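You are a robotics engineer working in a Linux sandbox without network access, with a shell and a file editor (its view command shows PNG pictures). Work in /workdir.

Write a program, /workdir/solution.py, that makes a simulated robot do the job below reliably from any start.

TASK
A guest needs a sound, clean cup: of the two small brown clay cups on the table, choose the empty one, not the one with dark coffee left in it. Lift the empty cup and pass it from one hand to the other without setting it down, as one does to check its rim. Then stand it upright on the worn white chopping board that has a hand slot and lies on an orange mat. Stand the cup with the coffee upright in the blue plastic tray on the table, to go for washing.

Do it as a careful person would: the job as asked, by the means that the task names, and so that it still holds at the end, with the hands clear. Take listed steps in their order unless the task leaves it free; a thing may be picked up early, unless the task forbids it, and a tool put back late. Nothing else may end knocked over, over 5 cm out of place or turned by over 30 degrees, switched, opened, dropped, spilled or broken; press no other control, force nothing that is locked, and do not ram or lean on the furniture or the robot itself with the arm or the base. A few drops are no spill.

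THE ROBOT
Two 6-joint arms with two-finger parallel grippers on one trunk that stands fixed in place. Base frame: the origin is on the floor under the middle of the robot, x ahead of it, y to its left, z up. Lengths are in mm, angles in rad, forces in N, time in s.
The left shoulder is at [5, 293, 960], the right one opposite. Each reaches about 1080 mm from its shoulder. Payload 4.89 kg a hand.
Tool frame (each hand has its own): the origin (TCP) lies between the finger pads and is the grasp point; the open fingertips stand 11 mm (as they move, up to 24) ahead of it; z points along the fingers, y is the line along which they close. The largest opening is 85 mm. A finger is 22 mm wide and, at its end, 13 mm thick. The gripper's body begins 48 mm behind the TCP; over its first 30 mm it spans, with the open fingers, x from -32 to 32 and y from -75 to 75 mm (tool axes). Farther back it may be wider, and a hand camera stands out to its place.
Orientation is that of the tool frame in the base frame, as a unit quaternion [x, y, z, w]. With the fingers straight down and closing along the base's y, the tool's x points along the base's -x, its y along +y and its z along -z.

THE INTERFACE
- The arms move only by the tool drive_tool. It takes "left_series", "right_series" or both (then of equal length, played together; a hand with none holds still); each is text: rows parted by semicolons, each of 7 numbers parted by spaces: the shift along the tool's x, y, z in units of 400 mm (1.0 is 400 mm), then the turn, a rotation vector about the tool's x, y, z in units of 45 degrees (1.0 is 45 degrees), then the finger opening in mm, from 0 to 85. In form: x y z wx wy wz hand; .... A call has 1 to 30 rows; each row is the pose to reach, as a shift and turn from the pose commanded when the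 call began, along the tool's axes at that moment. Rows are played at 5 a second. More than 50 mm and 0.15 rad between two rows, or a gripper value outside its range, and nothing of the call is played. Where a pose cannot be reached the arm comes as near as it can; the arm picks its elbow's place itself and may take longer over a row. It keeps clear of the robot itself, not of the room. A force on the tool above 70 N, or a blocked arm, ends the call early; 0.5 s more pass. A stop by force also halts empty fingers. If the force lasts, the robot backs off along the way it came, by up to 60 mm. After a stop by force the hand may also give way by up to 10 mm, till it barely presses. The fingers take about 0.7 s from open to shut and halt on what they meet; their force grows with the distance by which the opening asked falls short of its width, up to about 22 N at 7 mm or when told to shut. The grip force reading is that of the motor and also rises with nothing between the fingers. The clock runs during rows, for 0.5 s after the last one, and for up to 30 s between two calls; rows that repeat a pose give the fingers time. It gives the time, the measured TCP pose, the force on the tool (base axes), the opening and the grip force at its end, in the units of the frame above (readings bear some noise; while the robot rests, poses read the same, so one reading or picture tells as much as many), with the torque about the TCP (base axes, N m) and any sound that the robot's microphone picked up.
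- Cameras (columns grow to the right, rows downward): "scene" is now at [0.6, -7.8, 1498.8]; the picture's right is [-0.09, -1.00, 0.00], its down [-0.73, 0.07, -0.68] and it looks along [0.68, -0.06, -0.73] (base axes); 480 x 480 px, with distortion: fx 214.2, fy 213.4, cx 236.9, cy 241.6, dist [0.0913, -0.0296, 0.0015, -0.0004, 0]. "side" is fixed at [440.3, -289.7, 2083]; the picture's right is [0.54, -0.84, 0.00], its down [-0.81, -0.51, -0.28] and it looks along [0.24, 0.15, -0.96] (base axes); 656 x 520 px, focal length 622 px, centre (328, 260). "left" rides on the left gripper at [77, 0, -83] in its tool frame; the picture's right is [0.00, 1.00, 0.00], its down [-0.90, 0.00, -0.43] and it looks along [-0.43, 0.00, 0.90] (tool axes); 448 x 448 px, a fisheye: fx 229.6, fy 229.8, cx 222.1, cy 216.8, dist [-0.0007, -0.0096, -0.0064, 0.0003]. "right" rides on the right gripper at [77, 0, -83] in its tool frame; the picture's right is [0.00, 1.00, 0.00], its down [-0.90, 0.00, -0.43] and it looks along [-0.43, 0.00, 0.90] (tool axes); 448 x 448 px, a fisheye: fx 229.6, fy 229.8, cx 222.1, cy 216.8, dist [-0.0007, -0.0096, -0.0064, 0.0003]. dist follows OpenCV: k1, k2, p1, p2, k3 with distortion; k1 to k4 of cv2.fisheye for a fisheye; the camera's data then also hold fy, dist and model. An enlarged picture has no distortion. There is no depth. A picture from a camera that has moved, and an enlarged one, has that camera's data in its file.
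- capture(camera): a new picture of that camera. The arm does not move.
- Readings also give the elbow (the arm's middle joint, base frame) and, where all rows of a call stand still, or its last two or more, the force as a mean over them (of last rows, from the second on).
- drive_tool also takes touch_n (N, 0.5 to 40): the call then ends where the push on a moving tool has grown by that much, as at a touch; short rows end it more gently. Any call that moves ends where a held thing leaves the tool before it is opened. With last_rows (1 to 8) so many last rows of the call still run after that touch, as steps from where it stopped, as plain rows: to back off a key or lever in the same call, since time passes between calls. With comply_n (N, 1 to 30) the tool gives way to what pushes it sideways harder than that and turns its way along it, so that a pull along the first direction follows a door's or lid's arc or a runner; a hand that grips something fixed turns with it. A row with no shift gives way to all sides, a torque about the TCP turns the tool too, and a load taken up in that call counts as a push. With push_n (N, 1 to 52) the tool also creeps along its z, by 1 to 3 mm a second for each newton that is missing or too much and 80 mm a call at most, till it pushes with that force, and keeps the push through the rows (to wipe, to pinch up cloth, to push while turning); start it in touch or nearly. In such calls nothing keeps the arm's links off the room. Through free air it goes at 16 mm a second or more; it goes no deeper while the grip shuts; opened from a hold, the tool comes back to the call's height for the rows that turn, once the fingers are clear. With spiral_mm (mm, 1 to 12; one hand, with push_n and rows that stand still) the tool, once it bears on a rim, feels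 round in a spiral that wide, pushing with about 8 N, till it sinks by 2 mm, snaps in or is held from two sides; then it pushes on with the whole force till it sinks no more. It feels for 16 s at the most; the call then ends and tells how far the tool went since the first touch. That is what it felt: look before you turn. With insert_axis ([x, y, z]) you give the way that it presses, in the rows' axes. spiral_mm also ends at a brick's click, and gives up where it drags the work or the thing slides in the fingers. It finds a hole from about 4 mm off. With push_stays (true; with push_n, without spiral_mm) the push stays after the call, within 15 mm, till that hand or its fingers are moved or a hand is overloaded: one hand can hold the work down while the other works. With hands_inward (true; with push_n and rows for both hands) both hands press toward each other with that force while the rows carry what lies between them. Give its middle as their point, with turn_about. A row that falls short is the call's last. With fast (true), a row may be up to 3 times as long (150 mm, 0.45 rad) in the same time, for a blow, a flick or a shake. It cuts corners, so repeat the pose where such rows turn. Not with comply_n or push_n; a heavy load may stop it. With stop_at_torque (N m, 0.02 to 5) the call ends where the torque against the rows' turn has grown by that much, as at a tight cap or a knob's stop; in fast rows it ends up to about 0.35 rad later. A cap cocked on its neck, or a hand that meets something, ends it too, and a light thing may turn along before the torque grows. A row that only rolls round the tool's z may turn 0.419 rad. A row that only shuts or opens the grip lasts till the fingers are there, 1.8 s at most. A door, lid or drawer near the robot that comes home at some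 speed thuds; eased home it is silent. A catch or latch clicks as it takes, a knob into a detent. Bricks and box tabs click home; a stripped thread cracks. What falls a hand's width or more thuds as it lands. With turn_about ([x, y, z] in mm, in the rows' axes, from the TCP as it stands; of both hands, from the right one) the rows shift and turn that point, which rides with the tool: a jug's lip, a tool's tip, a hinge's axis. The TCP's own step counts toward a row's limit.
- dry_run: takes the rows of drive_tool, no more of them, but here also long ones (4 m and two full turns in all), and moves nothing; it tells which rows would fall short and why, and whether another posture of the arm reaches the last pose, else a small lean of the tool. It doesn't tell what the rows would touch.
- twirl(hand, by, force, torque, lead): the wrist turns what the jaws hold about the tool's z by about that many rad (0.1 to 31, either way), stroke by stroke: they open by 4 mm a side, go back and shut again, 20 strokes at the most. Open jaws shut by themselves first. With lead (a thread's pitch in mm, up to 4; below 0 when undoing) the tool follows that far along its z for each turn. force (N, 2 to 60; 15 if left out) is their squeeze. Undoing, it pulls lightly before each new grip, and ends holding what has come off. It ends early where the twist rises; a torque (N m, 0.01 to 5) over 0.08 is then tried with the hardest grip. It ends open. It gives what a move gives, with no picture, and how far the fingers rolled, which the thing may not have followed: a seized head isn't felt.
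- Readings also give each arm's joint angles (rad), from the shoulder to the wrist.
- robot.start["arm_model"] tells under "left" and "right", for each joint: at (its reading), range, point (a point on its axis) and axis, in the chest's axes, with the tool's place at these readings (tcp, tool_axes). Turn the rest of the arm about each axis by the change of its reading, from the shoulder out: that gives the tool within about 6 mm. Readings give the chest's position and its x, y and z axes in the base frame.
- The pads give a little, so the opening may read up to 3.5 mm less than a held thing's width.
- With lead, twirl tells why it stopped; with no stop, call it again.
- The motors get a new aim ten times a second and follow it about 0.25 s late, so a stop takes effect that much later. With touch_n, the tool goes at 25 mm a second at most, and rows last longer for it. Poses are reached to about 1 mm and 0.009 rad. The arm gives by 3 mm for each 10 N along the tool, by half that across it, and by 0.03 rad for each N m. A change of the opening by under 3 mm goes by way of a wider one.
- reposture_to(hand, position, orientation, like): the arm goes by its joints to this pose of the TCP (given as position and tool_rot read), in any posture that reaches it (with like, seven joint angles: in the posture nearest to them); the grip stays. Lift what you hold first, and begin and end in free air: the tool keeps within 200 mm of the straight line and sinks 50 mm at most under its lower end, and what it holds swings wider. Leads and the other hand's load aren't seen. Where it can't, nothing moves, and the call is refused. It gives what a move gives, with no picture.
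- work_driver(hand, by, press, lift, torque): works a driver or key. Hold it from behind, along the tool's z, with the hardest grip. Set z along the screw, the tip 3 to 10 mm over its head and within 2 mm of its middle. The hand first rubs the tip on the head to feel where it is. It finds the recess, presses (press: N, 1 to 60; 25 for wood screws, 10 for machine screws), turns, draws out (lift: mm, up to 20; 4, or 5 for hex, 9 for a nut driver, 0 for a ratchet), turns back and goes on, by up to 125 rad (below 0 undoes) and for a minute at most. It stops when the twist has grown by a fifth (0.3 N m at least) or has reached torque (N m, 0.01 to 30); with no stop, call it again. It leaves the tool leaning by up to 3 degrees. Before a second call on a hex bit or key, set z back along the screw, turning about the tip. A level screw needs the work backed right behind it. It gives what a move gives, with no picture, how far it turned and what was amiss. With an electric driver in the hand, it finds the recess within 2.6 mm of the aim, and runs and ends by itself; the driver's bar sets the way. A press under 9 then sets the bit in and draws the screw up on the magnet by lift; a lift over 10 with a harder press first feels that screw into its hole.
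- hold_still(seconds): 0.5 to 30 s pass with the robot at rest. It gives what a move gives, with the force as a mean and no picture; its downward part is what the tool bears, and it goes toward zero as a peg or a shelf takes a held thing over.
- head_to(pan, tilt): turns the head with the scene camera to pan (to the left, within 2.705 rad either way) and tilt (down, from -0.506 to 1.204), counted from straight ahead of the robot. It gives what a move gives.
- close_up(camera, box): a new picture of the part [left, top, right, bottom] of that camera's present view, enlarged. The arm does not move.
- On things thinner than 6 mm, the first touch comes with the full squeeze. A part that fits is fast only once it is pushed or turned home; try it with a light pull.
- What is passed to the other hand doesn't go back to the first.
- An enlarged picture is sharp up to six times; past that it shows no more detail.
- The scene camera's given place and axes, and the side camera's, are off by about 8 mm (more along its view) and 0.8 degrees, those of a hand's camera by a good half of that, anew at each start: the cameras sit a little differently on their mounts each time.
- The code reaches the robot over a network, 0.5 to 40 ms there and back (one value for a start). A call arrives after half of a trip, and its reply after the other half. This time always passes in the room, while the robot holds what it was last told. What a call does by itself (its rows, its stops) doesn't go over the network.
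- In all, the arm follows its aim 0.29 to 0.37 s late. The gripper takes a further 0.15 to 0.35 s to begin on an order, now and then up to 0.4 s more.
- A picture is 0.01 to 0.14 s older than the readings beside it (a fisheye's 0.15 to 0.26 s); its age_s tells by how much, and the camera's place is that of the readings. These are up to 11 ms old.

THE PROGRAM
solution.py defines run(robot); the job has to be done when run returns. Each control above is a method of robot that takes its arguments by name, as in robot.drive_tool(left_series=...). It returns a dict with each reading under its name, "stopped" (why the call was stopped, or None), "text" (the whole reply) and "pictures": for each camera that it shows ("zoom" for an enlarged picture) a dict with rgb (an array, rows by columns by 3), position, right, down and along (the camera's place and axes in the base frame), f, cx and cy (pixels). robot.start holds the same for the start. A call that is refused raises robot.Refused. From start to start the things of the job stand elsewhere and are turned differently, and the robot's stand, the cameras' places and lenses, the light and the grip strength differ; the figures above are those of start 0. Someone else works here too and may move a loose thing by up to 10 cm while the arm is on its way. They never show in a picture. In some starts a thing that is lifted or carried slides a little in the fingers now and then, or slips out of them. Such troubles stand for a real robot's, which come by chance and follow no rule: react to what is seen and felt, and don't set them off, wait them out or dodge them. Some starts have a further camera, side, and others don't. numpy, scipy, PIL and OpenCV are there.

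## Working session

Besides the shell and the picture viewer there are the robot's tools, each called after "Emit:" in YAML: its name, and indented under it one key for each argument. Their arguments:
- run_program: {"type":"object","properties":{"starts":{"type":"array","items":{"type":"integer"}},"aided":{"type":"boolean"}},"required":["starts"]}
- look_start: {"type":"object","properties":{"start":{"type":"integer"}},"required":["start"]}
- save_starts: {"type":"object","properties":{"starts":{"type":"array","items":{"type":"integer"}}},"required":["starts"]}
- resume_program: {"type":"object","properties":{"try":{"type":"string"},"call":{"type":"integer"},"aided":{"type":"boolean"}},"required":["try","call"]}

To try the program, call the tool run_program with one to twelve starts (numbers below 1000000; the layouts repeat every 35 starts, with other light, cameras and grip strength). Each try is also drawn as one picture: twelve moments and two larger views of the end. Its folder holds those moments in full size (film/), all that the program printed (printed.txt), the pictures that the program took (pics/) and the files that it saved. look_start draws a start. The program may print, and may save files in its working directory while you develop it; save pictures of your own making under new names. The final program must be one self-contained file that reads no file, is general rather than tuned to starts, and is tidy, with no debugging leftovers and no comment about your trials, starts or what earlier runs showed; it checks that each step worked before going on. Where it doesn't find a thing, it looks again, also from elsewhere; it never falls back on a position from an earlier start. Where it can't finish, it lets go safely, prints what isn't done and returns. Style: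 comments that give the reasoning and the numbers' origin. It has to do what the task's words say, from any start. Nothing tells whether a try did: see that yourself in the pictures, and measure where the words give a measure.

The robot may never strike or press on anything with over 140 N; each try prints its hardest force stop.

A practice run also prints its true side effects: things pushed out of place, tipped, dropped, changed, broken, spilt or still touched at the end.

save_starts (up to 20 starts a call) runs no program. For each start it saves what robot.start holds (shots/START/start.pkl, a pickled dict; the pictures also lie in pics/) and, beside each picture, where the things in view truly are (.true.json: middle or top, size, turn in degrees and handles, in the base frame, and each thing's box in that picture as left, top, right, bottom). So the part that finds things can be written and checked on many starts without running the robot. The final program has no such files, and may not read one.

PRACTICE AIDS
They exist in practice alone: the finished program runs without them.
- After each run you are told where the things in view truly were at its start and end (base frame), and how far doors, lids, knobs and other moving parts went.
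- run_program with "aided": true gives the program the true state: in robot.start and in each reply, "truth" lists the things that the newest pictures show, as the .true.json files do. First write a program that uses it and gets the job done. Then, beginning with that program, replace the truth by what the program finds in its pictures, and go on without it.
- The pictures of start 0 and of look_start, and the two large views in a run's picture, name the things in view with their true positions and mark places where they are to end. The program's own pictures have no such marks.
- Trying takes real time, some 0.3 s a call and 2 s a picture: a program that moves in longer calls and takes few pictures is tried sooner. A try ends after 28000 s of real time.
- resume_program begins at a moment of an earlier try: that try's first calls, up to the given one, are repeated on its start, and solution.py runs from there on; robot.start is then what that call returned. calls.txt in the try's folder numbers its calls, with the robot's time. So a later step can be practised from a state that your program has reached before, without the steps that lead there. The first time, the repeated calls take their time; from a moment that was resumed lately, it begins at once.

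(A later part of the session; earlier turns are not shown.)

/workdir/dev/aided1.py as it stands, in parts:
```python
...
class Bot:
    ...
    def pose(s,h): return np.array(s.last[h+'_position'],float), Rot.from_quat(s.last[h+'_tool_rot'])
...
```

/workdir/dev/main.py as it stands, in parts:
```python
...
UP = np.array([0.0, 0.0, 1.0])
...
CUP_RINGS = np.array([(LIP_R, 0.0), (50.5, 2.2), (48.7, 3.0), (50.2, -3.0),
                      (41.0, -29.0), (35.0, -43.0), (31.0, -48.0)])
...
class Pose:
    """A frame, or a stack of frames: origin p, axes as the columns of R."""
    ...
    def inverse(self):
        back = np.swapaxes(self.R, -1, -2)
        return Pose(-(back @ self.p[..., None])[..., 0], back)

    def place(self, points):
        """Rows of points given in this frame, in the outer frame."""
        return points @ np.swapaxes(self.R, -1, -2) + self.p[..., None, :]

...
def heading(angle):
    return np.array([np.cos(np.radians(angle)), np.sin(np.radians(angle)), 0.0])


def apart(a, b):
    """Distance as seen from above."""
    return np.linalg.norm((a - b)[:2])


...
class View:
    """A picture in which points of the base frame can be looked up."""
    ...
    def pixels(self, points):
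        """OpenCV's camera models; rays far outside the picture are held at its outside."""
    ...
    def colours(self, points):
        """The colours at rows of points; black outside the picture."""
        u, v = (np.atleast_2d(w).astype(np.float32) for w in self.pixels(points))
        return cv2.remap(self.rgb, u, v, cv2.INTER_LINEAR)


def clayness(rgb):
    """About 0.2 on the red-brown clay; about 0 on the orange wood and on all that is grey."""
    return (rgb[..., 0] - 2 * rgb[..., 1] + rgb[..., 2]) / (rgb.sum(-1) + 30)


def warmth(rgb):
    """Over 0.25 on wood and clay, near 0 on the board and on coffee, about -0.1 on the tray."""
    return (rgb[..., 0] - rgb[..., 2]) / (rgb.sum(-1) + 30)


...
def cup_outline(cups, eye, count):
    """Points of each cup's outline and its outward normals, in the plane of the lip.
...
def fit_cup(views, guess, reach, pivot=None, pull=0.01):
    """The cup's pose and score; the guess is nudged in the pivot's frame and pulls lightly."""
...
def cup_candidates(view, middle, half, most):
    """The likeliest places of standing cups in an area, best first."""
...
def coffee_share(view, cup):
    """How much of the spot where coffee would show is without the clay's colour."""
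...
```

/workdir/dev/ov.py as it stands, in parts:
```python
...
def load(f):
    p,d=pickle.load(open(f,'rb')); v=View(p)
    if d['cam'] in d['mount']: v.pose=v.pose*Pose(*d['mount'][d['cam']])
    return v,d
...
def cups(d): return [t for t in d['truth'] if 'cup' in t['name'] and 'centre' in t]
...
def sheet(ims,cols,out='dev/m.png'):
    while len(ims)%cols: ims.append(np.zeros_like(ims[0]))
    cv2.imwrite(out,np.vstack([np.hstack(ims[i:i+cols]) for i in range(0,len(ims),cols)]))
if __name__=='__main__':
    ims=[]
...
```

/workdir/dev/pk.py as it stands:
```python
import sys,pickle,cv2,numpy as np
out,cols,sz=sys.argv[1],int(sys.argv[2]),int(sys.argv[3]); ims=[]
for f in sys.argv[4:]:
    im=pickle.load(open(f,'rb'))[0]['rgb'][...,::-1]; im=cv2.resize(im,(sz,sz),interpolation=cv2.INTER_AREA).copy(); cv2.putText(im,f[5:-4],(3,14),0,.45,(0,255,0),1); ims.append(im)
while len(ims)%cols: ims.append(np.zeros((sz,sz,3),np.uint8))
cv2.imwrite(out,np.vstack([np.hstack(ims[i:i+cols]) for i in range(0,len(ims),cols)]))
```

```bash
cd /workdir && head -60 runs/009_start7/log.txt | cut -c1-170; ls runs/009_start7/p0[0-5]*.pkl | xargs -n1 basename | tr '\n' ' '
```

```text
grip 0.0 cams ['scene', 'right', 'left', 'side']
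> work
> calibrate
    #1 t4.2 l[ 540  541 1151] w85.4 F[0.14, -0.03, 0.13] T[0.01, -0.01, -0.04] r[ 540 -540 1149] w85.0 F[0.06, -0.3, 0.09] T[0.02, -0.03, 0.0] [604, 45, 926]t0 [797, -23,
  mount [  7.1   1.7 -13. ] q0.79
  mount [-1.   1.3  7.2] q0.81
> survey
    #4 t6.1 l[ 540  539 1150] w85.4 F[-0.08, 0.22, 0.0] T[0.03, -0.04, -0.02] r[ 540 -540 1150] w85.0 F[-0.03, -0.24, -0.31] T[-0.01, 0.02, 0.0] [604, 45, 926]t0 [797, -2
    #5 t7.2  [604, 45, 926]t0 [797, -23, 926]t0   
  stand chopping board [718.  375.8 911. ] err [-6.   2.8] q1.00
  stand tray [ 681.7 -370.3  920. ] err [-3.3 -9.3] q0.72
  fit [599.   43.7 949. ] err [-5.  -1.3  0. ] tilt 0.0/0 q0.39
      coffee 0.00
  fit [792.3 -24.1 949. ] err [-4.7 -1.1  0. ] tilt 0.0/0 q0.46
      coffee 1.00
  fit [739.7 755.9 949. ] err [135.7 710.9   0. ] tilt 0.0/0 q0.25
      coffee 0.00
  fit [883.4 -51.4 949. ] err [ 86.4 -28.4   0. ] tilt 0.0/0 q0.20
      coffee 0.00
  fit [935.8  26.7 949. ] err [138.8  49.7   0. ] tilt 0.0/0 q0.25
      coffee 0.40
    #12 t10.1  [604, 45, 926]t0 [797, -23, 926]t0   
  fit [604.9  38.8 949. ] err [ 0.9 -6.2  0. ] tilt 0.0/0 q0.39
      coffee 0.00
  fit [798.8 -27.7 949. ] err [ 1.8 -4.7  0. ] tilt 0.0/0 q0.54
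      coffee 1.00
  fit [881.9 -73.9 949. ] err [ 84.9 -50.9   0. ] tilt 0.0/0 q0.21
      coffee 0.00
  fit [793.2 788.7 949. ] err [189.2 743.7   0. ] tilt 0.0/0 q0.17
      coffee 0.00
  fit [944.5  19.1 949. ] err [147.5  42.1   0. ] tilt 0.0/0 q0.27
      coffee 0.47
    #19 t12.8  [604, 45, 926]t0 [797, -23, 926]t0   
  fit [596.1  51.2 949. ] err [-7.9  6.2  0. ] tilt 0.0/0 q0.42
      coffee 0.00
  fit [787.  -18.6 949. ] err [-10.    4.4   0. ] tilt 0.0/0 q0.50
      coffee 1.00
  fit [878.4  18.6 949. ] err [81.4 41.6  0. ] tilt 0.0/0 q0.23
      coffee 0.00
  fit [931.6 -43.5 949. ] err [134.6 -20.5   0. ] tilt 0.0/0 q0.24
      coffee 0.74
  fit [697.1  -8.  949. ] err [-99.9  15.    0. ] tilt 0.0/0 q0.20
      coffee 0.00
    #26 t16.3 l[ 620  400 1178] w85.4 F[0.25, -0.16, 0.08] T[0.0, -0.03, 0.0] [604, 45, 926]t0 [797, -23, 926]t0   
    #28 t19.8 l[ 620  120 1182] w85.4 F[-0.33, 0.02, 0.27] T[0.0, 0.0, 0.05] [604, 45, 926]t0 [797, -23, 926]t0   
  fit [600.5  46.1 949. ] err [-3.5  1.1  0. ] tilt 0.0/0 q0.63
      coffee 0.00
  fit [787.5 -18.9 949. ] err [-9.5  4.1  0. ] tilt 0.0/0 q0.33
      coffee 0.94
  fit [863.7   6.9 949. ] err [66.7 29.9  0. ] tilt 0.0/0 q0.21
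      coffee 0.00
    #30 t24.6 l[ 539  540 1150] w85.4 F[0.0, 0.12, -0.25] T[0.0, 0.04, 0.03] [604, 45, 926]t0 [797, -23, 926]t0   
> pick right empty cup -18.0
  bearing -118
    #32 t29.7 r[ 525   -7 1049] w31.7 F[0.04, -0.54, 0.11] T[-0.03, 0.01, 0.01] [604, 45, 926]t0 [797, -23, 926]t0   
  fit [599.3  45.6 949. ] err [-4.7  0.6  0. ] tilt 0.0/0 q0.46
      coffee 0.00
    #34 t31.6 r[551  -2 996] w31.7 F[0.29, 0.01, 0.09] T[0.0, 0.01, -0.02] [641, 3, 926]t0 [797, -23, 926]t0   
  fit [630.1   2.7 949. ] err [-10.9  -0.3   0. ] tilt 0.0/0 q0.25
      coffee 0.05
p002_left.pkl p003_right.pkl p006_scene.pkl p007_zoom.pkl p008_zoom.pkl p009_zoom.pkl p010_zoom.pkl p011_zoom.pkl p013_scene.pkl p014_zoom.pkl p015_zoom.pkl p016_zoom.pkl p017_zoom.pkl p018_zoom.pkl p020_scene.pkl p021_zoom.pkl p022_zoom.pkl p023_zoom.pkl p024_zoom.pkl p025_zoom.pkl p027_left.pkl p029_left.pkl p033_right.pkl p035_right.pkl p037_right.pkl p039_right.pkl p043_right.pkl p045_right.pkl p047_right.pkl p049_right.pkl p054_scene.pkl p055_zoom.pkl p056_zoom.pkl p057_zoom.pkl p058_zoom.pkl p059_zoom.pkl 
```

```bash
cd /workdir && R=runs/009_start7; python3 dev/pk.py dev/m.png 4 400 $R/p006_scene.pkl $R/p007_zoom.pkl $R/p033_right.pkl $R/p035_right.pkl $R/p037_right.pkl $R/p029_left.pkl $(ls runs/009_start9/p*right.pkl | tail -1)  $(ls runs/009_start12/p*right.pkl | tail -1); sed -n 60,75p $R/log.txt | cut -c1-150
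```

```text
      coffee 0.05
  fit [698.5 -36.8 949. ] err [ 57.5 -39.8   0. ] tilt 0.0/0 q0.16
      coffee 0.00
  fit [706.7  42.4 949. ] err [65.7 39.4  0. ] tilt 0.0/0 q0.14
      coffee 0.11
    #36 t33.8 r[ 523   -6 1048] w31.7 F[-0.26, -0.24, 0.39] T[-0.03, 0.0, -0.03] [641, 3, 926]t0 [797, -23, 926]t0   
  fit [631.2   6.  949. ] err [-9.8  3.   0. ] tilt 0.0/0 q0.39
      coffee 0.02
  fit [687.7 -41.1 949. ] err [ 46.7 -44.1   0. ] tilt 0.0/0 q0.17
      coffee 0.00
    #38 t35.9 r[ 497  -15 1103] w31.7 F[-0.3, -0.35, -0.27] T[0.0, 0.0, 0.01] [641, 3, 926]t0 [797, -23, 926]t0   
  fit [633.    5.9 949. ] err [-8.   2.9  0. ] tilt 0.0/0 q0.44
      coffee 0.03
  fit [688.3 -40.5 949. ] err [ 47.3 -43.5   0. ] tilt 0.0/0 q0.16
      coffee 0.00
    #40 t37.7 r[ 497  -16 1132] w31.7 F[-0.02, 0.03, 0.11] T[0.02, 0.01, 0.0] [641, 3, 926]t0 [797, -23, 926]t0   
```

View /workdir/dev/m.png

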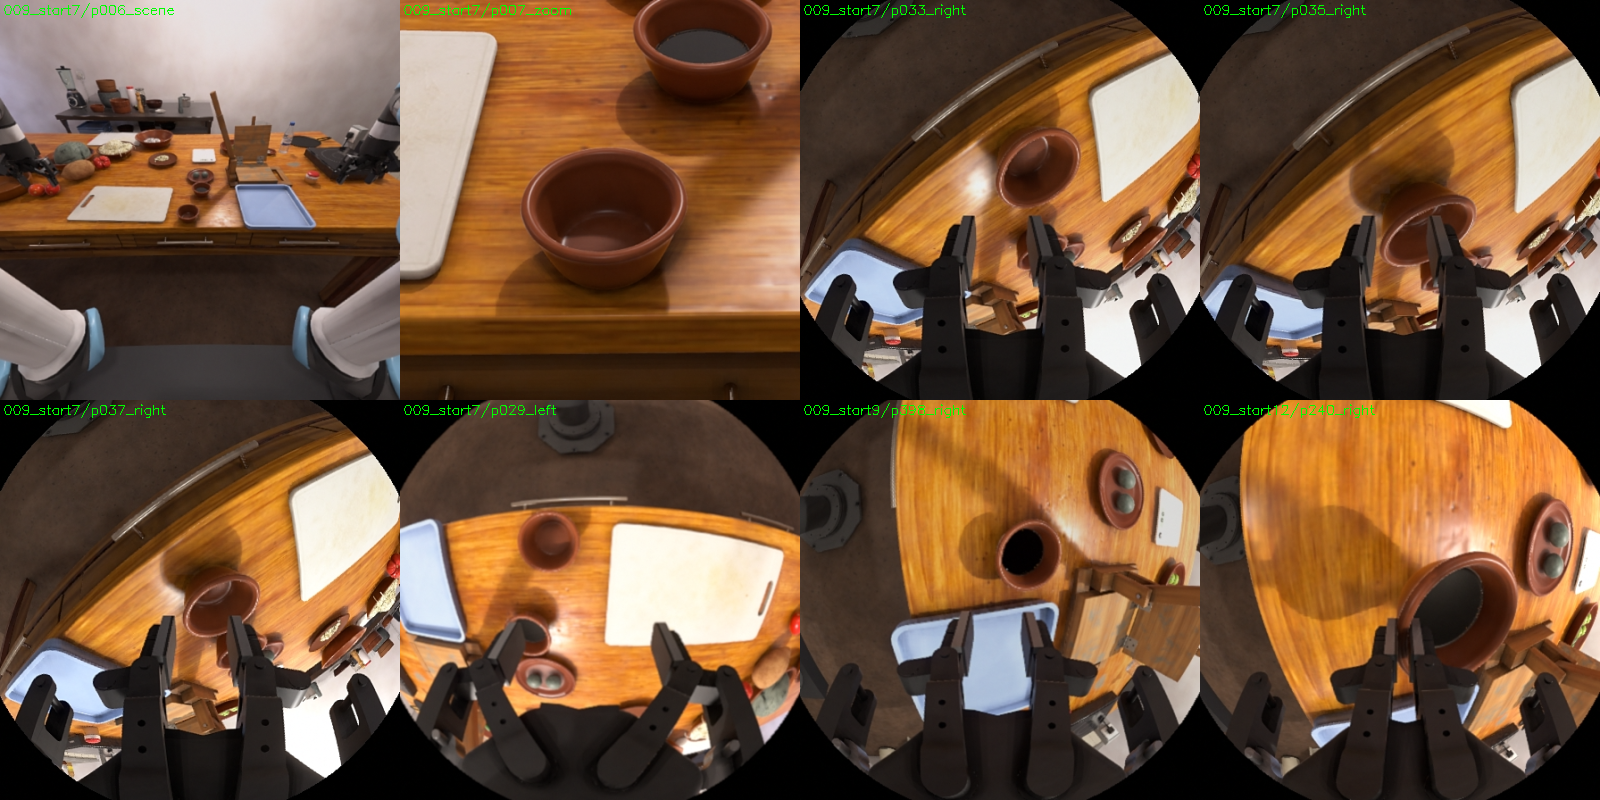

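```bash
cd /workdir && cat > dev/cm.py <<'EOF'
import sys; sys.path.insert(0,'dev')
from ov import *
ims=[[],[],[],[]]
for f in sys.argv[1:]:
    v,d=load(f); t=min(cups(d),key=lambda t:np.linalg.norm(np.cross(np.array(t['centre'])-v.pose.p,v.pose.R[:,2])))
    P=Pose(np.array(t['centre'])+23*UP); rgb=v.rgb.copy()
    R,G,B=np.moveaxis(rgb,-1,0); h=(G-B)/np.maximum(R-B,8)
    maps=[rgb,clayness(rgb)/0.3,1-h/0.6,(np.log(B+12)-np.log(G+12)+1.4)/1.4]
    for k,m in enumerate(maps):
        if k: m=cv2.applyColorMap((np.clip(m,0,1)*255).astype(np.uint8),cv2.COLORMAP_TURBO)[...,::-1]
        v.rgb=m.astype(np.float32); 
        pts,_=cup_outline(Pose(P.p[None],P.R[None]),v.pose.p,96); u,w=v.pixels(pts[0])
        cx,cy=(u.min()+u.max())/2,(w.min()+w.max())/2; r=max(np.ptp(u),np.ptp(w))/2*1.4; size=240; s=size/2/r
        ims[k].append(cv2.warpAffine(v.rgb[...,::-1].astype(np.uint8),np.array([[s,0,size/2-s*cx],[0,s,size/2-s*cy]]),(size,size)))
sheet(sum(ims,[]),len(ims[0]))
EOF
R=runs/009_start7; python3 dev/cm.py $R/p007_zoom.pkl $R/p033_right.pkl $R/p035_right.pkl $(ls runs/009_start9/p*right.pkl | tail -3) runs/008_start1/p016_right.pkl; tail -32 runs/009_start9/log.txt | cut -c1-120 | grep -v coffee
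```

```text
  fit [ 865.6 -616.7  949. ] err [ 135.6 -466.7    0. ] tilt 0.0/0 q0.20
    #384 t453.9 l[ 619  400 1180] w32.2 F[0.13, -0.36, 0.59] T[0.0, -0.01, 0.0] [705, 360, 937]t0 [730, -150, 926]t0   
  fit [698.6 360.1 960. ] err [-6.4  0.1  0. ] tilt 0.0/0 q0.78
    #386 t457.2 l[ 623  121 1178] w32.2 F[0.04, -0.07, -0.24] T[-0.02, -0.01, 0.01] [705, 360, 937]t0 [730, -150, 926]t0
  fit [698.3 353.9 960. ] err [-6.7 -6.1  0. ] tilt 0.0/0 q0.65
  fit [ 724.8 -140.2  949. ] err [-5.2  9.8  0. ] tilt 0.0/0 q0.48
    #388 t462.0 l[ 537  540 1151] w32.2 F[-0.06, 0.02, -0.09] T[0.01, -0.01, -0.02] [705, 360, 937]t0 [730, -150, 926]t0
    #389 t464.4 r[ 619 -399 1180] w31.5 F[0.33, 0.38, -0.17] T[0.02, 0.02, -0.02] [705, 360, 937]t0 [730, -150, 926]t0  
  fit [ 726.  -152.4  949. ] err [-4.  -2.4  0. ] tilt 0.0/0 q0.55
    #391 t467.8 r[ 619 -120 1180] w31.5 F[-0.26, -0.14, -0.07] T[-0.01, -0.01, 0.01] [705, 360, 937]t0 [730, -150, 926]t
  fit [ 725.  -151.3  949. ] err [-5.  -1.3  0. ] tilt 0.0/0 q0.46
    #393 t472.5 r[ 544 -540 1151] w31.5 F[0.01, -0.14, 0.11] T[0.01, 0.01, 0.01] [705, 360, 937]t0 [730, -150, 926]t0   
  bearing -180
    #395 t477.4 r[ 640 -154 1052] w31.5 F[0.08, 0.17, -0.09] T[-0.01, 0.02, -0.01] [705, 360, 937]t0 [730, -150, 926]t0 
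  fit [ 725.6 -147.7  949. ] err [-4.4  2.3  0. ] tilt 0.0/0 q0.54
  fit [847.7 -30.6 949. ] err [117.7 119.4   0. ] tilt 0.0/0 q0.14
    #397 t479.5 r[ 618 -151 1111] w31.5 F[-0.1, 0.11, 0.55] T[0.0, 0.0, 0.04] [705, 360, 937]t0 [730, -150, 926]t0   
  fit [ 725.7 -146.8  949. ] err [-4.3  3.2  0. ] tilt 0.0/0 q0.51
  fit [854.3 -29.2 949. ] err [124.3 120.8   0. ] tilt 0.0/0 q0.15
> free_hands
```

View /workdir/dev/m.png

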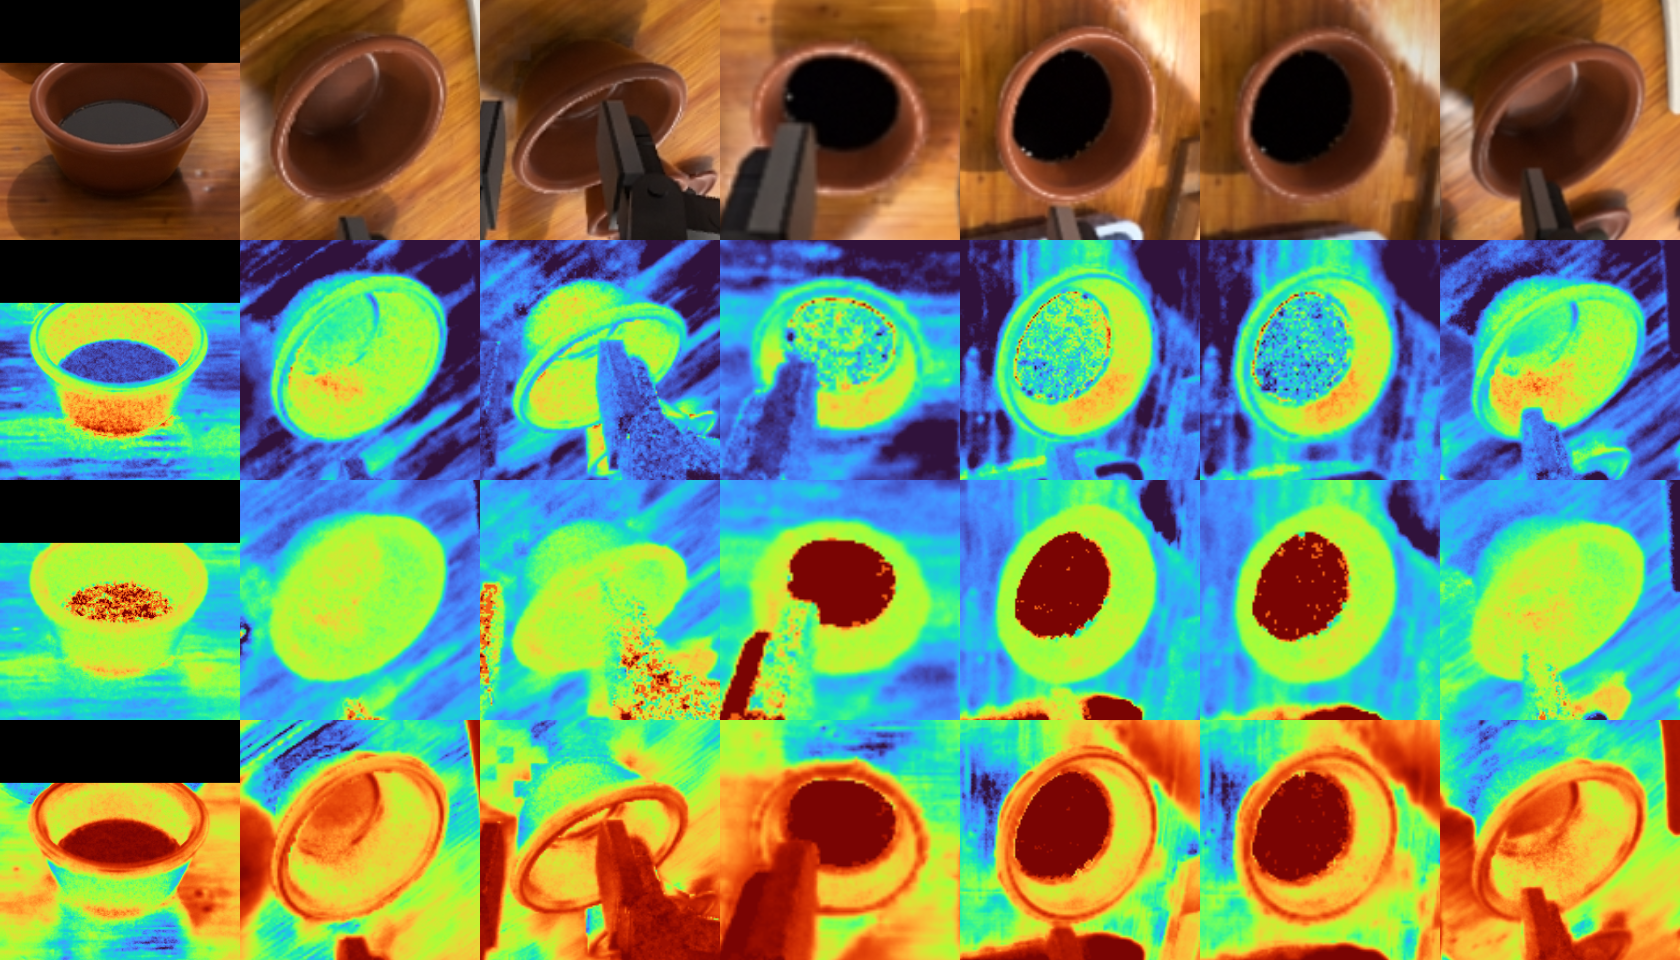

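```bash
cd /workdir && cat > dev/data.py <<'EOF'
import sys,glob,json; sys.path.insert(0,'dev')
from ov import *
import main
def items(runs='runs/0*',shots=True,cap=14):
    out=[]
    for r in sorted(glob.glob(runs)):
        seen={}
        for f in sorted(glob.glob(r+'/p[0-9][0-9][0-9]_*.pkl')):
            p,d=pickle.load(open(f,'rb'))
            if not cups(d): continue
            key=(d['cam'],tuple(d['where']),tuple(np.round(np.array(p['position'])/15)),tuple(np.round(np.array(p['along'])*30)),round(p['cx']/40),round(p['cy']/40),tuple(tuple(t['centre']) for t in cups(d)))
            if key in seen: continue
            seen[key]=1; out.append((f[5:-4],p,d))
    if shots:
        for i in range(40):
            s=pickle.load(open(f'shots/{i}/start.pkl','rb'))
            th=json.load(open(f'shots/{i}/pics/000_scene.true.json'))['things']
            for c in ('scene','left','right'):
                out.append((f's{i}_{c}',s['pictures'][c],{**{k:v for k,v in s.items() if k!='pictures'},'truth':th,'cam':c,'where':['shot'],'mount':{},'held':{}}))
    return out
def view(p,d):
    v=main.View(p)
    if d['cam'] in d['mount']: v.pose=v.pose*Pose(*d['mount'][d['cam']])
    return v
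EOF
cat > dev/t7.py <<'EOF'
from data import *
rows={}
I=items(); print(len(I))
for n,p,d in I:
    if d['held']: continue
    v=view(p,d)
    if d['cam']=='scene' or d['where']==['shot']: 
        pass
    for t in cups(d):
        c=Pose(np.array(t['centre'])+23*UP); u,w=v.pixels(c.p); dist=np.linalg.norm(c.p-v.pose.p)
        if not(60<u<390 and 60<w<(390 if d['cam'] in('zoom','scene') else 230)) or dist/p['f']>2.5: continue
        c,q=fit_cup([v],c,[25,25,0,0,0,0],pull=0)
        if q<0.35: continue
        ring=lambda r,z:v.colours(c.place(np.array([r*heading(a)+z*UP for a in range(0,360,6)])))[0]
        hue=lambda x:(x[:,1]-x[:,2])/np.maximum(x[:,0]-x[:,2],5)
        lip=ring(47.5,1); out=ring(62,0); k=(out[:,0]-out[:,2]>40)
        if k.sum()<10: continue
        rows.setdefault((n.split('/')[0] if '/' in n else 'shots',d['cam']),[]).append([np.median(hue(lip)),np.percentile(hue(lip),80)-np.percentile(hue(lip),20),np.median(warmth(lip)),np.percentile(warmth(lip),10),*np.percentile(hue(out[k]),[15,50,85]),np.median(lip[:,0])/100])
np.set_printoptions(precision=2)
for k,r in rows.items():
    r=np.array(r); print(k,len(r),np.median(r,0),'liphue range %.2f %.2f'%(r[:,0].min(),r[:,0].max()))
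EOF
cd /workdir && PYTHONPATH=dev python3 dev/t7.py
```

```text
Traceback (most recent call last):
  File "/workdir/dev/t7.py", line 1, in <module>
    from data import *
  File "/workdir/dev/data.py", line 2, in <module>
    from ov import *
  File "/workdir/dev/ov.py", line 2, in <module>
    from main import *
  File "/workdir/dev/main.py", line 7, in <module>
    import cv2
ModuleNotFoundError: No module named 'cv2'
```

```bash
cd /workdir && python3 dev/t7.py
```

```text
569
('008_start1', 'zoom') 7 [0.29 0.03 0.32 0.17 0.35 0.42 0.5  1.3 ] liphue range 0.28 0.30
('008_start1', 'right') 6 [0.28 0.02 0.3  0.19 0.4  0.45 0.5  1.4 ] liphue range 0.27 0.29
('008_start1', 'left') 1 [0.28 0.02 0.33 0.18 0.55 0.57 0.59 1.84] liphue range 0.28 0.28
('009_start10', 'zoom') 10 [0.29 0.02 0.31 0.22 0.33 0.42 0.47 1.2 ] liphue range 0.28 0.29
('009_start10', 'right') 5 [0.29 0.02 0.31 0.16 0.4  0.45 0.48 1.37] liphue range 0.29 0.29
('009_start10', 'left') 1 [0.31 0.02 0.32 0.15 0.63 0.65 0.68 1.72] liphue range 0.31 0.31
('009_start11', 'zoom') 5 [0.29 0.02 0.31 0.24 0.34 0.42 0.5  1.09] liphue range 0.28 0.29
('009_start11', 'right') 5 [0.28 0.02 0.31 0.19 0.38 0.44 0.49 1.35] liphue range 0.27 0.28
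('009_start12', 'zoom') 21 [0.27 0.02 0.29 0.18 0.33 0.41 0.49 1.51] liphue range 0.27 0.29
('009_start12', 'right') 20 [0.28 0.02 0.31 0.19 0.41 0.46 0.5  1.35] liphue range 0.27 0.29
('009_start12', 'left') 1 [0.29 0.02 0.32 0.18 0.58 0.6  0.63 1.57] liphue range 0.29 0.29
('009_start7', 'zoom') 33 [0.26 0.03 0.32 0.22 0.23 0.38 0.45 1.05] liphue range 0.25 0.27
('009_start7', 'left') 2 [0.29 0.02 0.34 0.29 0.44 0.47 0.52 1.65] liphue range 0.29 0.29
('009_start7', 'right') 12 [0.28 0.02 0.3  0.21 0.39 0.46 0.52 1.34] liphue range 0.28 0.29
('009_start8', 'zoom') 13 [0.3  0.02 0.3  0.21 0.38 0.44 0.5  1.52] liphue range 0.29 0.30
('009_start8', 'left') 4 [0.3  0.02 0.32 0.26 0.63 0.64 0.66 1.66] liphue range 0.29 0.30
('009_start8', 'right') 7 [0.29 0.02 0.35 0.28 0.45 0.49 0.53 1.51] liphue range 0.27 0.29
('009_start9', 'zoom') 3 [0.29 0.02 0.32 0.24 0.32 0.63 0.73 1.45] liphue range 0.28 0.29
('009_start9', 'left') 4 [0.3  0.01 0.33 0.23 0.52 0.58 0.6  1.85] liphue range 0.28 0.30
('009_start9', 'right') 10 [0.29 0.01 0.31 0.24 0.37 0.46 0.49 1.56] liphue range 0.28 0.30
('shots', 'left') 6 [0.3  0.02 0.32 0.25 0.44 0.49 0.55 1.64] liphue range 0.29 0.31
('shots', 'right') 6 [0.31 0.02 0.33 0.27 0.45 0.5  0.55 1.6 ] liphue range 0.29 0.32
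```

```bash
cd /workdir && cat > dev/bench.py <<'EOF'
from data import *
import time, multiprocessing as mp
cv2.setNumThreads(1)
I=items(shots=True)
def visible(v,c,d):
    u,w=v.pixels(c.p); H=v.rgb.shape[0]; r=60*v.lens['f']/np.linalg.norm(c.p-v.pose.p)
    if d['cam'] in('zoom','scene'): return r<u<H-r and r<w<H-1.3*r
    return np.hypot(u-222,w-217)<215-r and w<235 and r>28
def one(it):
    n,p,d=it; v=view(p,d); res=[]
    if d['held']: return res
    T=[Pose(np.array(t['centre'])+23*UP) for t in cups(d)]
    if d['cam']=='scene': cand=main.cup_candidates(v,main.ZONE_MIDDLE,main.ZONE_HALF,5)
    else:
        a=v.pose.R[:,2] if d['cam']!='zoom' else v.pose.R@np.array([(224-p['cx'])/p['f'],(224-p['cy'])/p['f'],1])
        mid=v.pose.p+a*(950-v.pose.p[2])/a[2]
        cand=main.cup_candidates(v,mid,(60,60) if d['cam']=='zoom' else (200,200),3)
    got={}
    for g in cand:
        k=int(np.argmin([apart(g.p,t.p) for t in T])); true=apart(g.p,T[k].p)<45
        c,q=main.fit_cup([v],Pose([*g.p[:2],T[k].p[2] if true else 949]),[15,15,0,0,0,0],pull=0)
        if true:
            if k not in got: got[k]=(c,q)
        else: res.append((n,'false',q,c.p,0,0))
    for k,t in enumerate(T):
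        if not visible(v,t,d): continue
        if k in got:
            c,q=got[k]; rel=(c.p-t.p); a=t.p-v.pose.p; a[2]=0; a/=np.linalg.norm(a)
            res.append((n,'true',q,np.array([rel@a,np.cross(a,rel)[2]]),main.coffee_share(v,c),k))
        else: res.append((n,'miss',0,t.p,0,k))
    return [(d['cam'] if d['cam'] in('zoom','scene') else ('hand' if d['mount'] else 'rawhand'),)+r for r in res]
def report(show=4):
    with mp.Pool(2) as P: R=sum(P.map(one,I,8),[])
    np.set_printoptions(precision=2)
    for cam in ('scene','zoom','hand','rawhand'):
        t=[r for r in R if r[0]==cam and r[2]=='true']; f=[r for r in R if r[0]==cam and r[2]=='false']; m=[r[1] for r in R if r[0]==cam and r[2]=='miss']
        e=np.array([r[4] for r in t]); cs=np.array([r[5] for r in t])
        print(cam,len(t),'true q',np.percentile([r[3] for r in t],[0,5,50]),'false q',np.percentile([r[3] for r in f] or [0],[50,95,100]),'err',e.mean(0),e.std(0),'miss',m[:5],'coffee gap',cs[cs<.5].max(),cs[cs>=.5].min())
        print('    low',[(r[1],round(r[3],2)) for r in sorted(t,key=lambda r:r[3])[:show]],'\n    high',[(r[1],round(r[3],2),r[4][:2].round()) for r in sorted(f,key=lambda r:-r[3])[:show]])
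    return R
if __name__=='__main__':
    t=time.time(); report(3); print(time.time()-t)
EOF
python3 dev/bench.py 2>&1 | sed 's/np.float[0-9]*//g; s/array//g'
```

```text
scene 156 true q [0.47 0.55 0.64] false q [0.36 0.46 0.56] err [-0.88  0.36] [14.   8.2] miss ['009_start9/p006_scene', '009_start9/p013_scene', '009_start9/p072_scene', '009_start9/p079_scene'] coffee gap 0.41935483870967744 0.5106382978723404
    low [('009_start9/p079_scene', (0.47)), ('s18_scene', (0.5)), ('s18_scene', (0.51))] 
    high [('s16_scene', (0.56), ([828., 765.])), ('009_start9/p072_scene', (0.54), ([ 694., -139.])), ('009_start9/p013_scene', (0.54), ([ 686., -137.]))]
zoom 87 true q [0.18 0.31 0.51] false q [0.25 0.42 0.44] err [-0.61 -2.72] [15.54  7.59] miss ['009_start7/p064_zoom', '009_start7/p071_zoom', '009_start9/p015_zoom', '009_start9/p201_zoom'] coffee gap 0.17647058823529413 0.8936170212765957
    low [('009_start9/p081_zoom', (0.18)), ('009_start7/p059_zoom', (0.23)), ('009_start9/p074_zoom', (0.28))] 
    high [('009_start10/p073_zoom', (0.44), ([1002., -736.])), ('009_start10/p103_zoom', (0.44), ([1002., -736.])), ('009_start8/p090_zoom', (0.44), ([ 960., -796.]))]
hand 87 true q [0.29 0.33 0.55] false q [0.17 0.35 0.4 ] err [-3.65  0.11] [1.9  1.65] miss ['009_start9/p029_left', '009_start9/p094_left', '009_start9/p094_left', '009_start9/p097_right'] coffee gap 0.3783783783783784 0.6666666666666666
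    low [('009_start7/p095_right', (0.29)), ('009_start7/p047_right', (0.3)), ('009_start7/p183_right', (0.31))] 
    high [('009_start8/p100_right', (0.4), ([899., -95.])), ('009_start11/p062_right', (0.39), ([910., -48.])), ('009_start12/p102_right', (0.37), ([857., -86.]))]
Traceback (most recent call last):
  File "/workdir/dev/bench.py", line 42, in <module>
    t=time.time(); report(3); print(time.time()-t)
                   ~~~~~~^^^
  File "/workdir/dev/bench.py", line 38, in report
    print(cam,len(t),'true q',np.percentile([r[3] for r in t],[0,5,50]),'false q',np.percentile([r[3] for r in f] or [0],[50,95,100]),'err',e.mean(0),e.std(0),'miss',m[:5],'coffee gap',cs[cs<.5].max(),cs[cs>=.5].min())
                                                                                                                                                                                                         ~~~~~~~~~~~~~~^^
ValueError: zero-size  to reduction operation minimum which has no identity
```

```bash
cd /workdir && sed -i "s/cs\[cs<.5\].max(),cs\[cs>=.5\].min()/cs[cs<.5].max(initial=0),cs[cs>=.5].min(initial=1)/; s/true=apart(g.p,T\[k\].p)<45/true=apart(g.p,T[k].p)<60/" dev/bench.py && cat > dev/exp.py <<'EOF'
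import sys; sys.path.insert(0,'dev')
import main, numpy as np, cv2
from main import Pose
P=dict(k=0.03,dh=0.08,lipw=0.0,gen=0.0,h0=0.28,hs=0.09,blur=0.0)
def hue(rgb):
    r,g,b=np.moveaxis(rgb,-1,0); k=P['k']*(r+g+b)+1
    return (g-b+0.6*k)/(np.maximum(r-b,0)+k)
def cup_score(view,cups,gap,count=48):
    pts,nor=main.cup_outline(cups,view.pose.p,count)
    i,o=view.colours(pts-gap*nor),view.colours(pts+gap*nor)
    hi,ho=hue(i),hue(o)
    clay=np.clip((P['h0']+P['hs']+0.06-hi)/0.06,0,1)*np.clip((main.warmth(i)-0.08)/0.06,0,1)
    lit=np.clip((o.max(-1)-45)/30,0,1)
    e=np.abs(np.clip(ho,0,1)-hi)/P['dh']+P['gen']*np.linalg.norm(i-o,axis=-1)/100
    return (clay*lit*np.tanh(e)).mean(-1)
def coffee_share(view,cup):
    spots=np.array([r*main.heading(a) for r in (8,16,24,30) for a in range(0,360,15)]); spots-=main.COFFEE_DEPTH*main.UP
    eye=(cup.inverse()*Pose(view.pose.p)).p
    at=spots+(eye-spots)*main.COFFEE_DEPTH/(main.COFFEE_DEPTH+eye[2]); spots=spots[np.linalg.norm(at,axis=1)<38]
    if not len(spots): return 0.
    rgb=view.colours(cup.place(spots)); return float(np.mean(rgb[...,0]-rgb[...,2]<0.06*rgb.sum(-1)+10))
main.cup_score=cup_score; main.coffee_share=coffee_share
if __name__=='__main__':
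    import bench
    for a in sys.argv[1:]:
        P.update(eval('dict(%s)'%a)); print('==',a); bench.report(3)
EOF
python3 dev/exp.py k=0.03 2>&1 | sed 's/np.float[0-9]*//g; s/array//g'
```

```text
== k=0.03
scene 160 true q [0.37 0.51 0.69] false q [0.5  0.62 0.68] err [0.81 0.11] [15.01  8.06] miss [] coffee gap 0.425531914893617 0.5
    low [('009_start7/p061_scene', (0.37)), ('009_start7/p068_scene', (0.42)), ('s7_scene', (0.43))] 
    high [('s18_scene', (0.68), ([900.,   3.])), ('s21_scene', (0.67), ([833., 740.])), ('009_start12/p092_scene', (0.66), ([760., 723.]))]
zoom 91 true q [0.19 0.33 0.58] false q [0.31 0.45 0.5 ] err [-2.33 -1.68] [16.99  7.66] miss [] coffee gap 0.08823529411764706 0.5208333333333334
    low [('009_start7/p071_zoom', (0.19)), ('009_start9/p201_zoom', (0.24)), ('009_start7/p015_zoom', (0.25))] 
    high [('009_start9/p120_zoom', (0.5), ([1068.,  609.])), ('009_start7/p017_zoom', (0.47), ([794., 798.])), ('009_start12/p141_zoom', (0.46), ([ 948., -803.]))]
hand 88 true q [0.15 0.52 0.81] false q [0.18 0.47 0.53] err [-3.03 -0.01] [4.41 3.52] miss ['009_start9/p029_left', '009_start9/p094_left', '009_start9/p094_left'] coffee gap 0.04225352112676056 0.9887640449438202
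    low [('009_start9/p097_right', (0.15)), ('009_start7/p043_right', (0.48)), ('009_start7/p177_right', (0.5))] 
    high [('009_start8/p029_left', (0.53), ([891., -31.])), ('008_start1/p081_right', (0.5), ([876., -13.])), ('009_start10/p076_right', (0.49), ([932., -38.]))]
rawhand 10 true q [0.32 0.35 0.83] false q [0.19 0.25 0.28] err [-2.92 -0.66] [5.59 3.48] miss ['s6_right', 's8_right', 's15_right', 's17_right', 's21_right'] coffee gap 0.0 1.0
    low [('s30_left', (0.32)), ('s12_right', (0.39)), ('s17_left', (0.74))] 
    high [('009_start8/p002_left', (0.28), ([436., 687.])), ('008_start1/p002_left', (0.28), ([440., 697.])), ('009_start8/p002_left', (0.27), ([436., 579.]))]
```

```bash
cd /workdir && cat > dev/cm2.py <<'EOF'
import sys; sys.path.insert(0,'dev')
from ov import *; import exp
a=[];b=[]
for f in sys.argv[1:]:
    v,d=load('runs/'+f+'.pkl'); h=exp.hue(cv2.GaussianBlur(v.rgb,(0,0),1.0))
    a.append(cv2.resize(v.rgb[...,::-1].astype(np.uint8),(260,260),interpolation=cv2.INTER_AREA)); b.append(cv2.resize(cv2.applyColorMap((np.clip((h-0.15)/0.5,0,1)*255).astype(np.uint8),cv2.COLORMAP_TURBO),(260,260),interpolation=cv2.INTER_AREA))
sheet(a+b,len(a))
EOF
python3 dev/cm2.py 009_start7/p015_zoom 009_start7/p014_zoom 009_start9/p201_zoom 009_start9/p120_zoom 009_start7/p017_zoom 009_start12/p141_zoom 009_start9/p097_right
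```

```text
(no output)
```

View /workdir/dev/m.png

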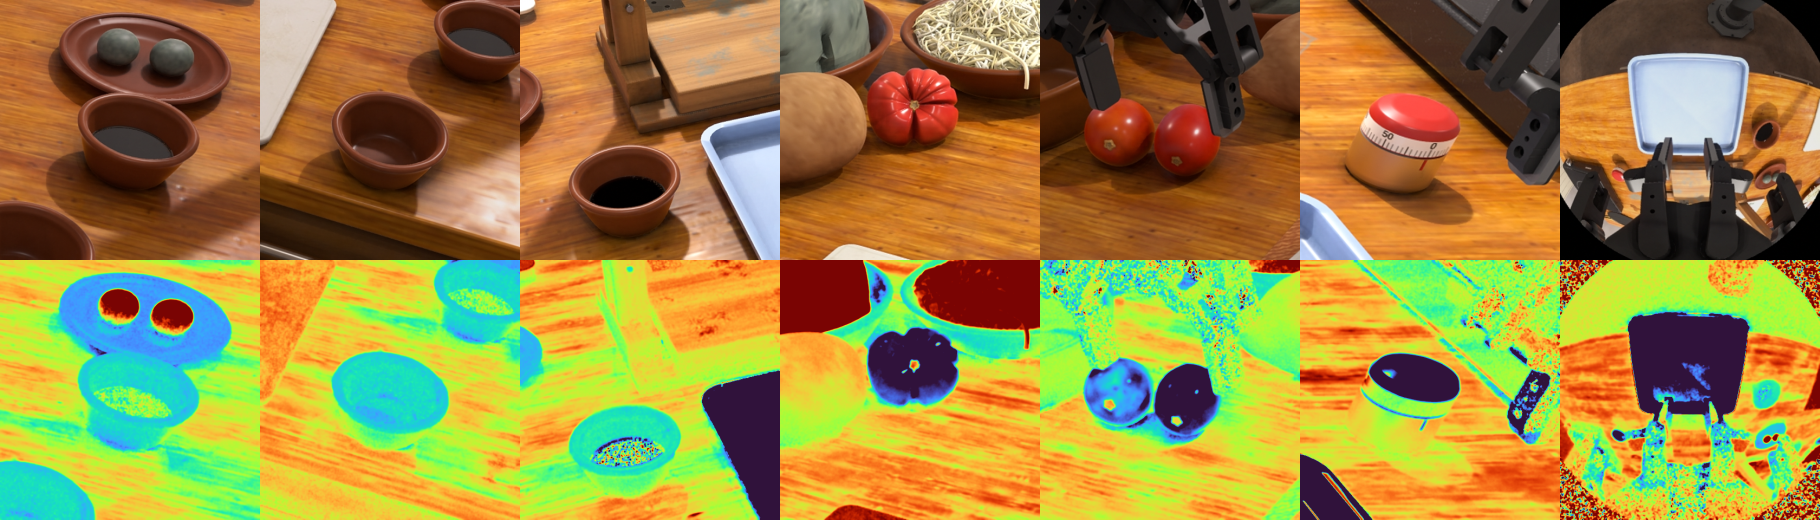

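```bash
cd /workdir && cat > dev/exp.py <<'EOF'
import sys; sys.path.insert(0,'dev')
import main, numpy as np, cv2
from main import Pose
P=dict(k=0.02,dh=0.1,lipw=0.0,gen=0.0,h0=0.3,hs=0.06,fill=0,lipz=49,R=51.5)
FULL=main.CUP_RINGS.copy()
def hue(rgb):
    r,g,b=np.moveaxis(rgb,-1,0); k=P['k']*(r+g+b)+1
    return (g-b+0.6*k)/(np.maximum(r-b,0)+k)
def clay(rgb): return np.clip((P['hs']+0.05-np.abs(hue(rgb)-P['h0']))/0.05,0,1)*np.clip((main.warmth(rgb)-0.08)/0.06,0,1)
def edge(view,cups,gap,count,rings):
    main.CUP_RINGS=rings
    pts,nor=main.cup_outline(cups,view.pose.p,count)
    i,o=view.colours(pts-gap*nor),view.colours(pts+gap*nor)
    lit=np.clip((o.max(-1)-35)/30,0,1)
    e=(np.abs(np.clip(hue(o),0,1)-hue(i))/P['dh'])**2+(P['gen']*np.abs(i-o).sum(-1)/(i+o+10).sum(-1)/0.2)**2
    return (clay(i)*lit*np.tanh(np.sqrt(e))).mean(-1)
def cup_score(view,cups,gap,count=48):
    s=edge(view,cups,gap,count,FULL)
    if P['lipw']: s=(1-P['lipw'])*s+P['lipw']*edge(view,cups,gap,count,FULL[:4])
    main.CUP_RINGS=FULL
    if P['fill']:
        q=np.array([r*main.heading(a) for r in (15,30,42) for a in range(0,360,45)]); c=view.colours(cups.place(q))
        s=s*(np.maximum(clay(c),dark(c)).mean(-1))**P['fill']
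    return s
def dark(rgb): return rgb[...,0]-rgb[...,2]<0.06*rgb.sum(-1)+10
def coffee_share(view,cup):
    spots=np.array([r*main.heading(a) for r in (8,16,24,30) for a in range(0,360,15)]); spots-=main.COFFEE_DEPTH*main.UP
    eye=(cup.inverse()*Pose(view.pose.p)).p
    at=spots+(eye-spots)*main.COFFEE_DEPTH/(main.COFFEE_DEPTH+eye[2]); spots=spots[np.linalg.norm(at,axis=1)<38]
    if not len(spots): return 0.
    return float(np.mean(dark(view.colours(cup.place(spots)))))
main.cup_score=cup_score; main.coffee_share=coffee_share
if __name__=='__main__':
    import bench
    for a in sys.argv[1:]:
        P.update(eval('dict(%s)'%a)); print('==',a); bench.report(2)
EOF
python3 - <<'EOF'
s=open('/workdir/dev/bench.py').read()
s=s.replace("for cam in ('scene','zoom','hand','rawhand'):","for cam in ('scene','zoom','hand'):")
s=s.replace("I=items(shots=True)","I=[i for i in items(shots=True) if i[2]['where']!=['shot'] or i[2]['cam']=='scene']")
s=s.replace("if d['cam'] in('zoom','scene'): return r<u<H-r and r<w<H-1.3*r","if d['cam']=='zoom': return abs(u-224)<110 and abs(w-224)<110 and abs(u-224)<110\n    if d['cam']=='scene': return r<u<H-r and r<w<H-1.3*r")
s=s.replace("return np.hypot(u-222,w-217)<215-r and w<235 and r>28","return np.hypot(u-222,w-217)<215-r and w<235 and r>28 and apart(c.p,v.pose.p+v.pose.R[:,2]*(950-v.pose.p[2])/v.pose.R[2,2])<190")
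s=s.replace("c,q=main.fit_cup([v],Pose([*g.p[:2],T[k].p[2] if true else 949]),[15,15,0,0,0,0],pull=0)","""G=Pose([*g.p[:2],T[k].p[2] if true else 949])
        if d['cam']=='zoom':
            c,q=main.fit_cup([v],G,[15,15,60,0,0,0],pivot=Pose(G.p,Rotation.align_vectors([G.p-v.pose.p],[UP])[0].as_matrix()),pull=0.01)
            cs=c; r=c.p-v.pose.p; c=Pose(v.pose.p+r*(G.p[2]-v.pose.p[2])/r[2])
        else: c,q=main.fit_cup([v],G,[15,15,0,0,0,0],pull=0)""")
s=s.replace("(60,60) if","(75,75) if")
open('/workdir/dev/bench.py','w').write(s)
EOF
python3 dev/exp.py gen=0 gen=1 gen=1,lipw=0.5 gen=1,lipw=0.5,fill=1 2>&1 | sed 's/np.float[0-9]*//g; s/array//g; s/009_start//g'
```

```text
== gen=0
scene 160 true q [0.37 0.48 0.63] false q [0.43 0.57 0.62] err [1.61 0.14] [14.97  8.01] miss [] coffee gap 0.48148148148148145 0.5227272727272727
    low [('7/p061_scene', (0.37)), ('7/p054_scene', (0.43))] 
    high [('s18_scene', (0.62), ([899., -30.])), ('9/p020_scene', (0.61), ([909.,  -1.]))]
zoom 90 true q [0.42 0.47 0.59] false q [0.26 0.4  0.45] err [-1.49 -2.38] [16.09  6.82] miss [] coffee gap 0.08823529411764706 0.9574468085106383
    low [('8/p080_zoom', (0.42)), ('7/p062_zoom', (0.46))] 
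    high [('9/p076_zoom', (0.45), ([890., -39.])), ('9/p017_zoom', (0.44), ([882., -36.]))]
hand 83 true q [0.38 0.47 0.76] false q [0.18 0.46 0.5 ] err [-2.48  0.36] [1.56 1.25] miss [] coffee gap 0.04285714285714286 0.9887640449438202
    low [('7/p095_right', (0.38)), ('7/p043_right', (0.45))] 
    high [('8/p029_left', (0.5), ([891., -31.])), ('10/p076_right', (0.48), ([932., -38.]))]
== gen=1
scene 160 true q [0.48 0.6  0.84] false q [0.53 0.76 0.79] err [0.34 0.26] [15.26  8.18] miss [] coffee gap 0.48936170212765956 0.5
    low [('9/p079_scene', (0.48)), ('9/p006_scene', (0.53))] 
    high [('s31_scene', (0.79), ([935., -38.])), ('10/p099_scene', (0.78), ([950., -45.]))]
zoom 90 true q [0.55 0.57 0.69] false q [0.32 0.64 0.71] err [-0.91 -2.76] [17.96  6.9 ] miss [] coffee gap 0.0 0.9210526315789473
    low [('7/p070_zoom', (0.55)), ('11/p008_zoom', (0.56))] 
    high [('9/p082_zoom', (0.71), ([894., -15.])), ('9/p017_zoom', (0.69), ([893., -13.]))]
hand 83 true q [0.52 0.56 0.84] false q [0.26 0.59 0.7 ] err [-2.47  0.01] [1.7  1.63] miss [] coffee gap 0.04285714285714286 1.0
    low [('7/p095_right', (0.52)), ('7/p183_right', (0.53))] 
    high [('10/p078_right', (0.7), ([930.,  -8.])), ('10/p076_right', (0.65), ([935., -37.]))]
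== gen=1,lipw=0.5
scene 160 true q [0.69 0.74 0.85] false q [0.5  0.72 0.75] err [-0.25  0.27] [15.5   7.97] miss [] coffee gap 0.47619047619047616 0.5
    low [('s18_scene', (0.69)), ('s18_scene', (0.69))] 
    high [('7/p020_scene', (0.75), ([923., -50.])), ('10/p068_scene', (0.75), ([931., -55.]))]
zoom 90 true q [0.67 0.69 0.76] false q [0.3  0.57 0.61] err [-2.31 -2.3 ] [15.95  6.81] miss [] coffee gap 0.08823529411764706 0.9782608695652174
    low [('8/p015_zoom', (0.67)), ('7/p070_zoom', (0.67))] 
    high [('9/p082_zoom', (0.61), ([881., -38.])), ('9/p017_zoom', (0.59), ([880., -39.]))]
hand 83 true q [0.65 0.68 0.83] false q [0.28 0.54 0.68] err [-2.99  0.11] [1.61 1.58] miss [] coffee gap 0.04285714285714286 1.0
    low [('7/p043_right', (0.65)), ('7/p177_right', (0.66))] 
    high [('10/p059_right', (0.68), ([934.,  -9.])), ('10/p078_right', (0.68), ([930.,  -8.]))]
== gen=1,lipw=0.5,fill=1
scene 160 true q [0.69 0.73 0.84] false q [0.51 0.7  0.74] err [-0.58  0.28] [15.45  7.99] miss [] coffee gap 0.47619047619047616 0.5128205128205128
    low [('s18_scene', (0.69)), ('9/p072_scene', (0.7))] 
    high [('7/p020_scene', (0.74), ([924., -50.])), ('008_start1/p071_scene', (0.73), ([898., -61.]))]
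zoom 90 true q [0.64 0.68 0.76] false q [0.48 0.56 0.61] err [-2.48 -2.27] [15.9   6.73] miss [] coffee gap 0.08823529411764706 0.9782608695652174
    low [('8/p080_zoom', (0.64)), ('12/p181_zoom', (0.65))] 
    high [('9/p082_zoom', (0.61), ([881., -38.])), ('9/p192_zoom', (0.6), ([882., -36.]))]
hand 83 true q [0.64 0.66 0.82] false q [0.28 0.55 0.62] err [-2.94 -0.02] [1.69 1.65] miss [] coffee gap 0.056338028169014086 0.9887640449438202
    low [('7/p043_right', (0.64)), ('11/p076_right', (0.64))] 
    high [('10/p059_right', (0.62), ([935., -13.])), ('008_start1/p059_right', (0.6), ([884., -24.]))]
```

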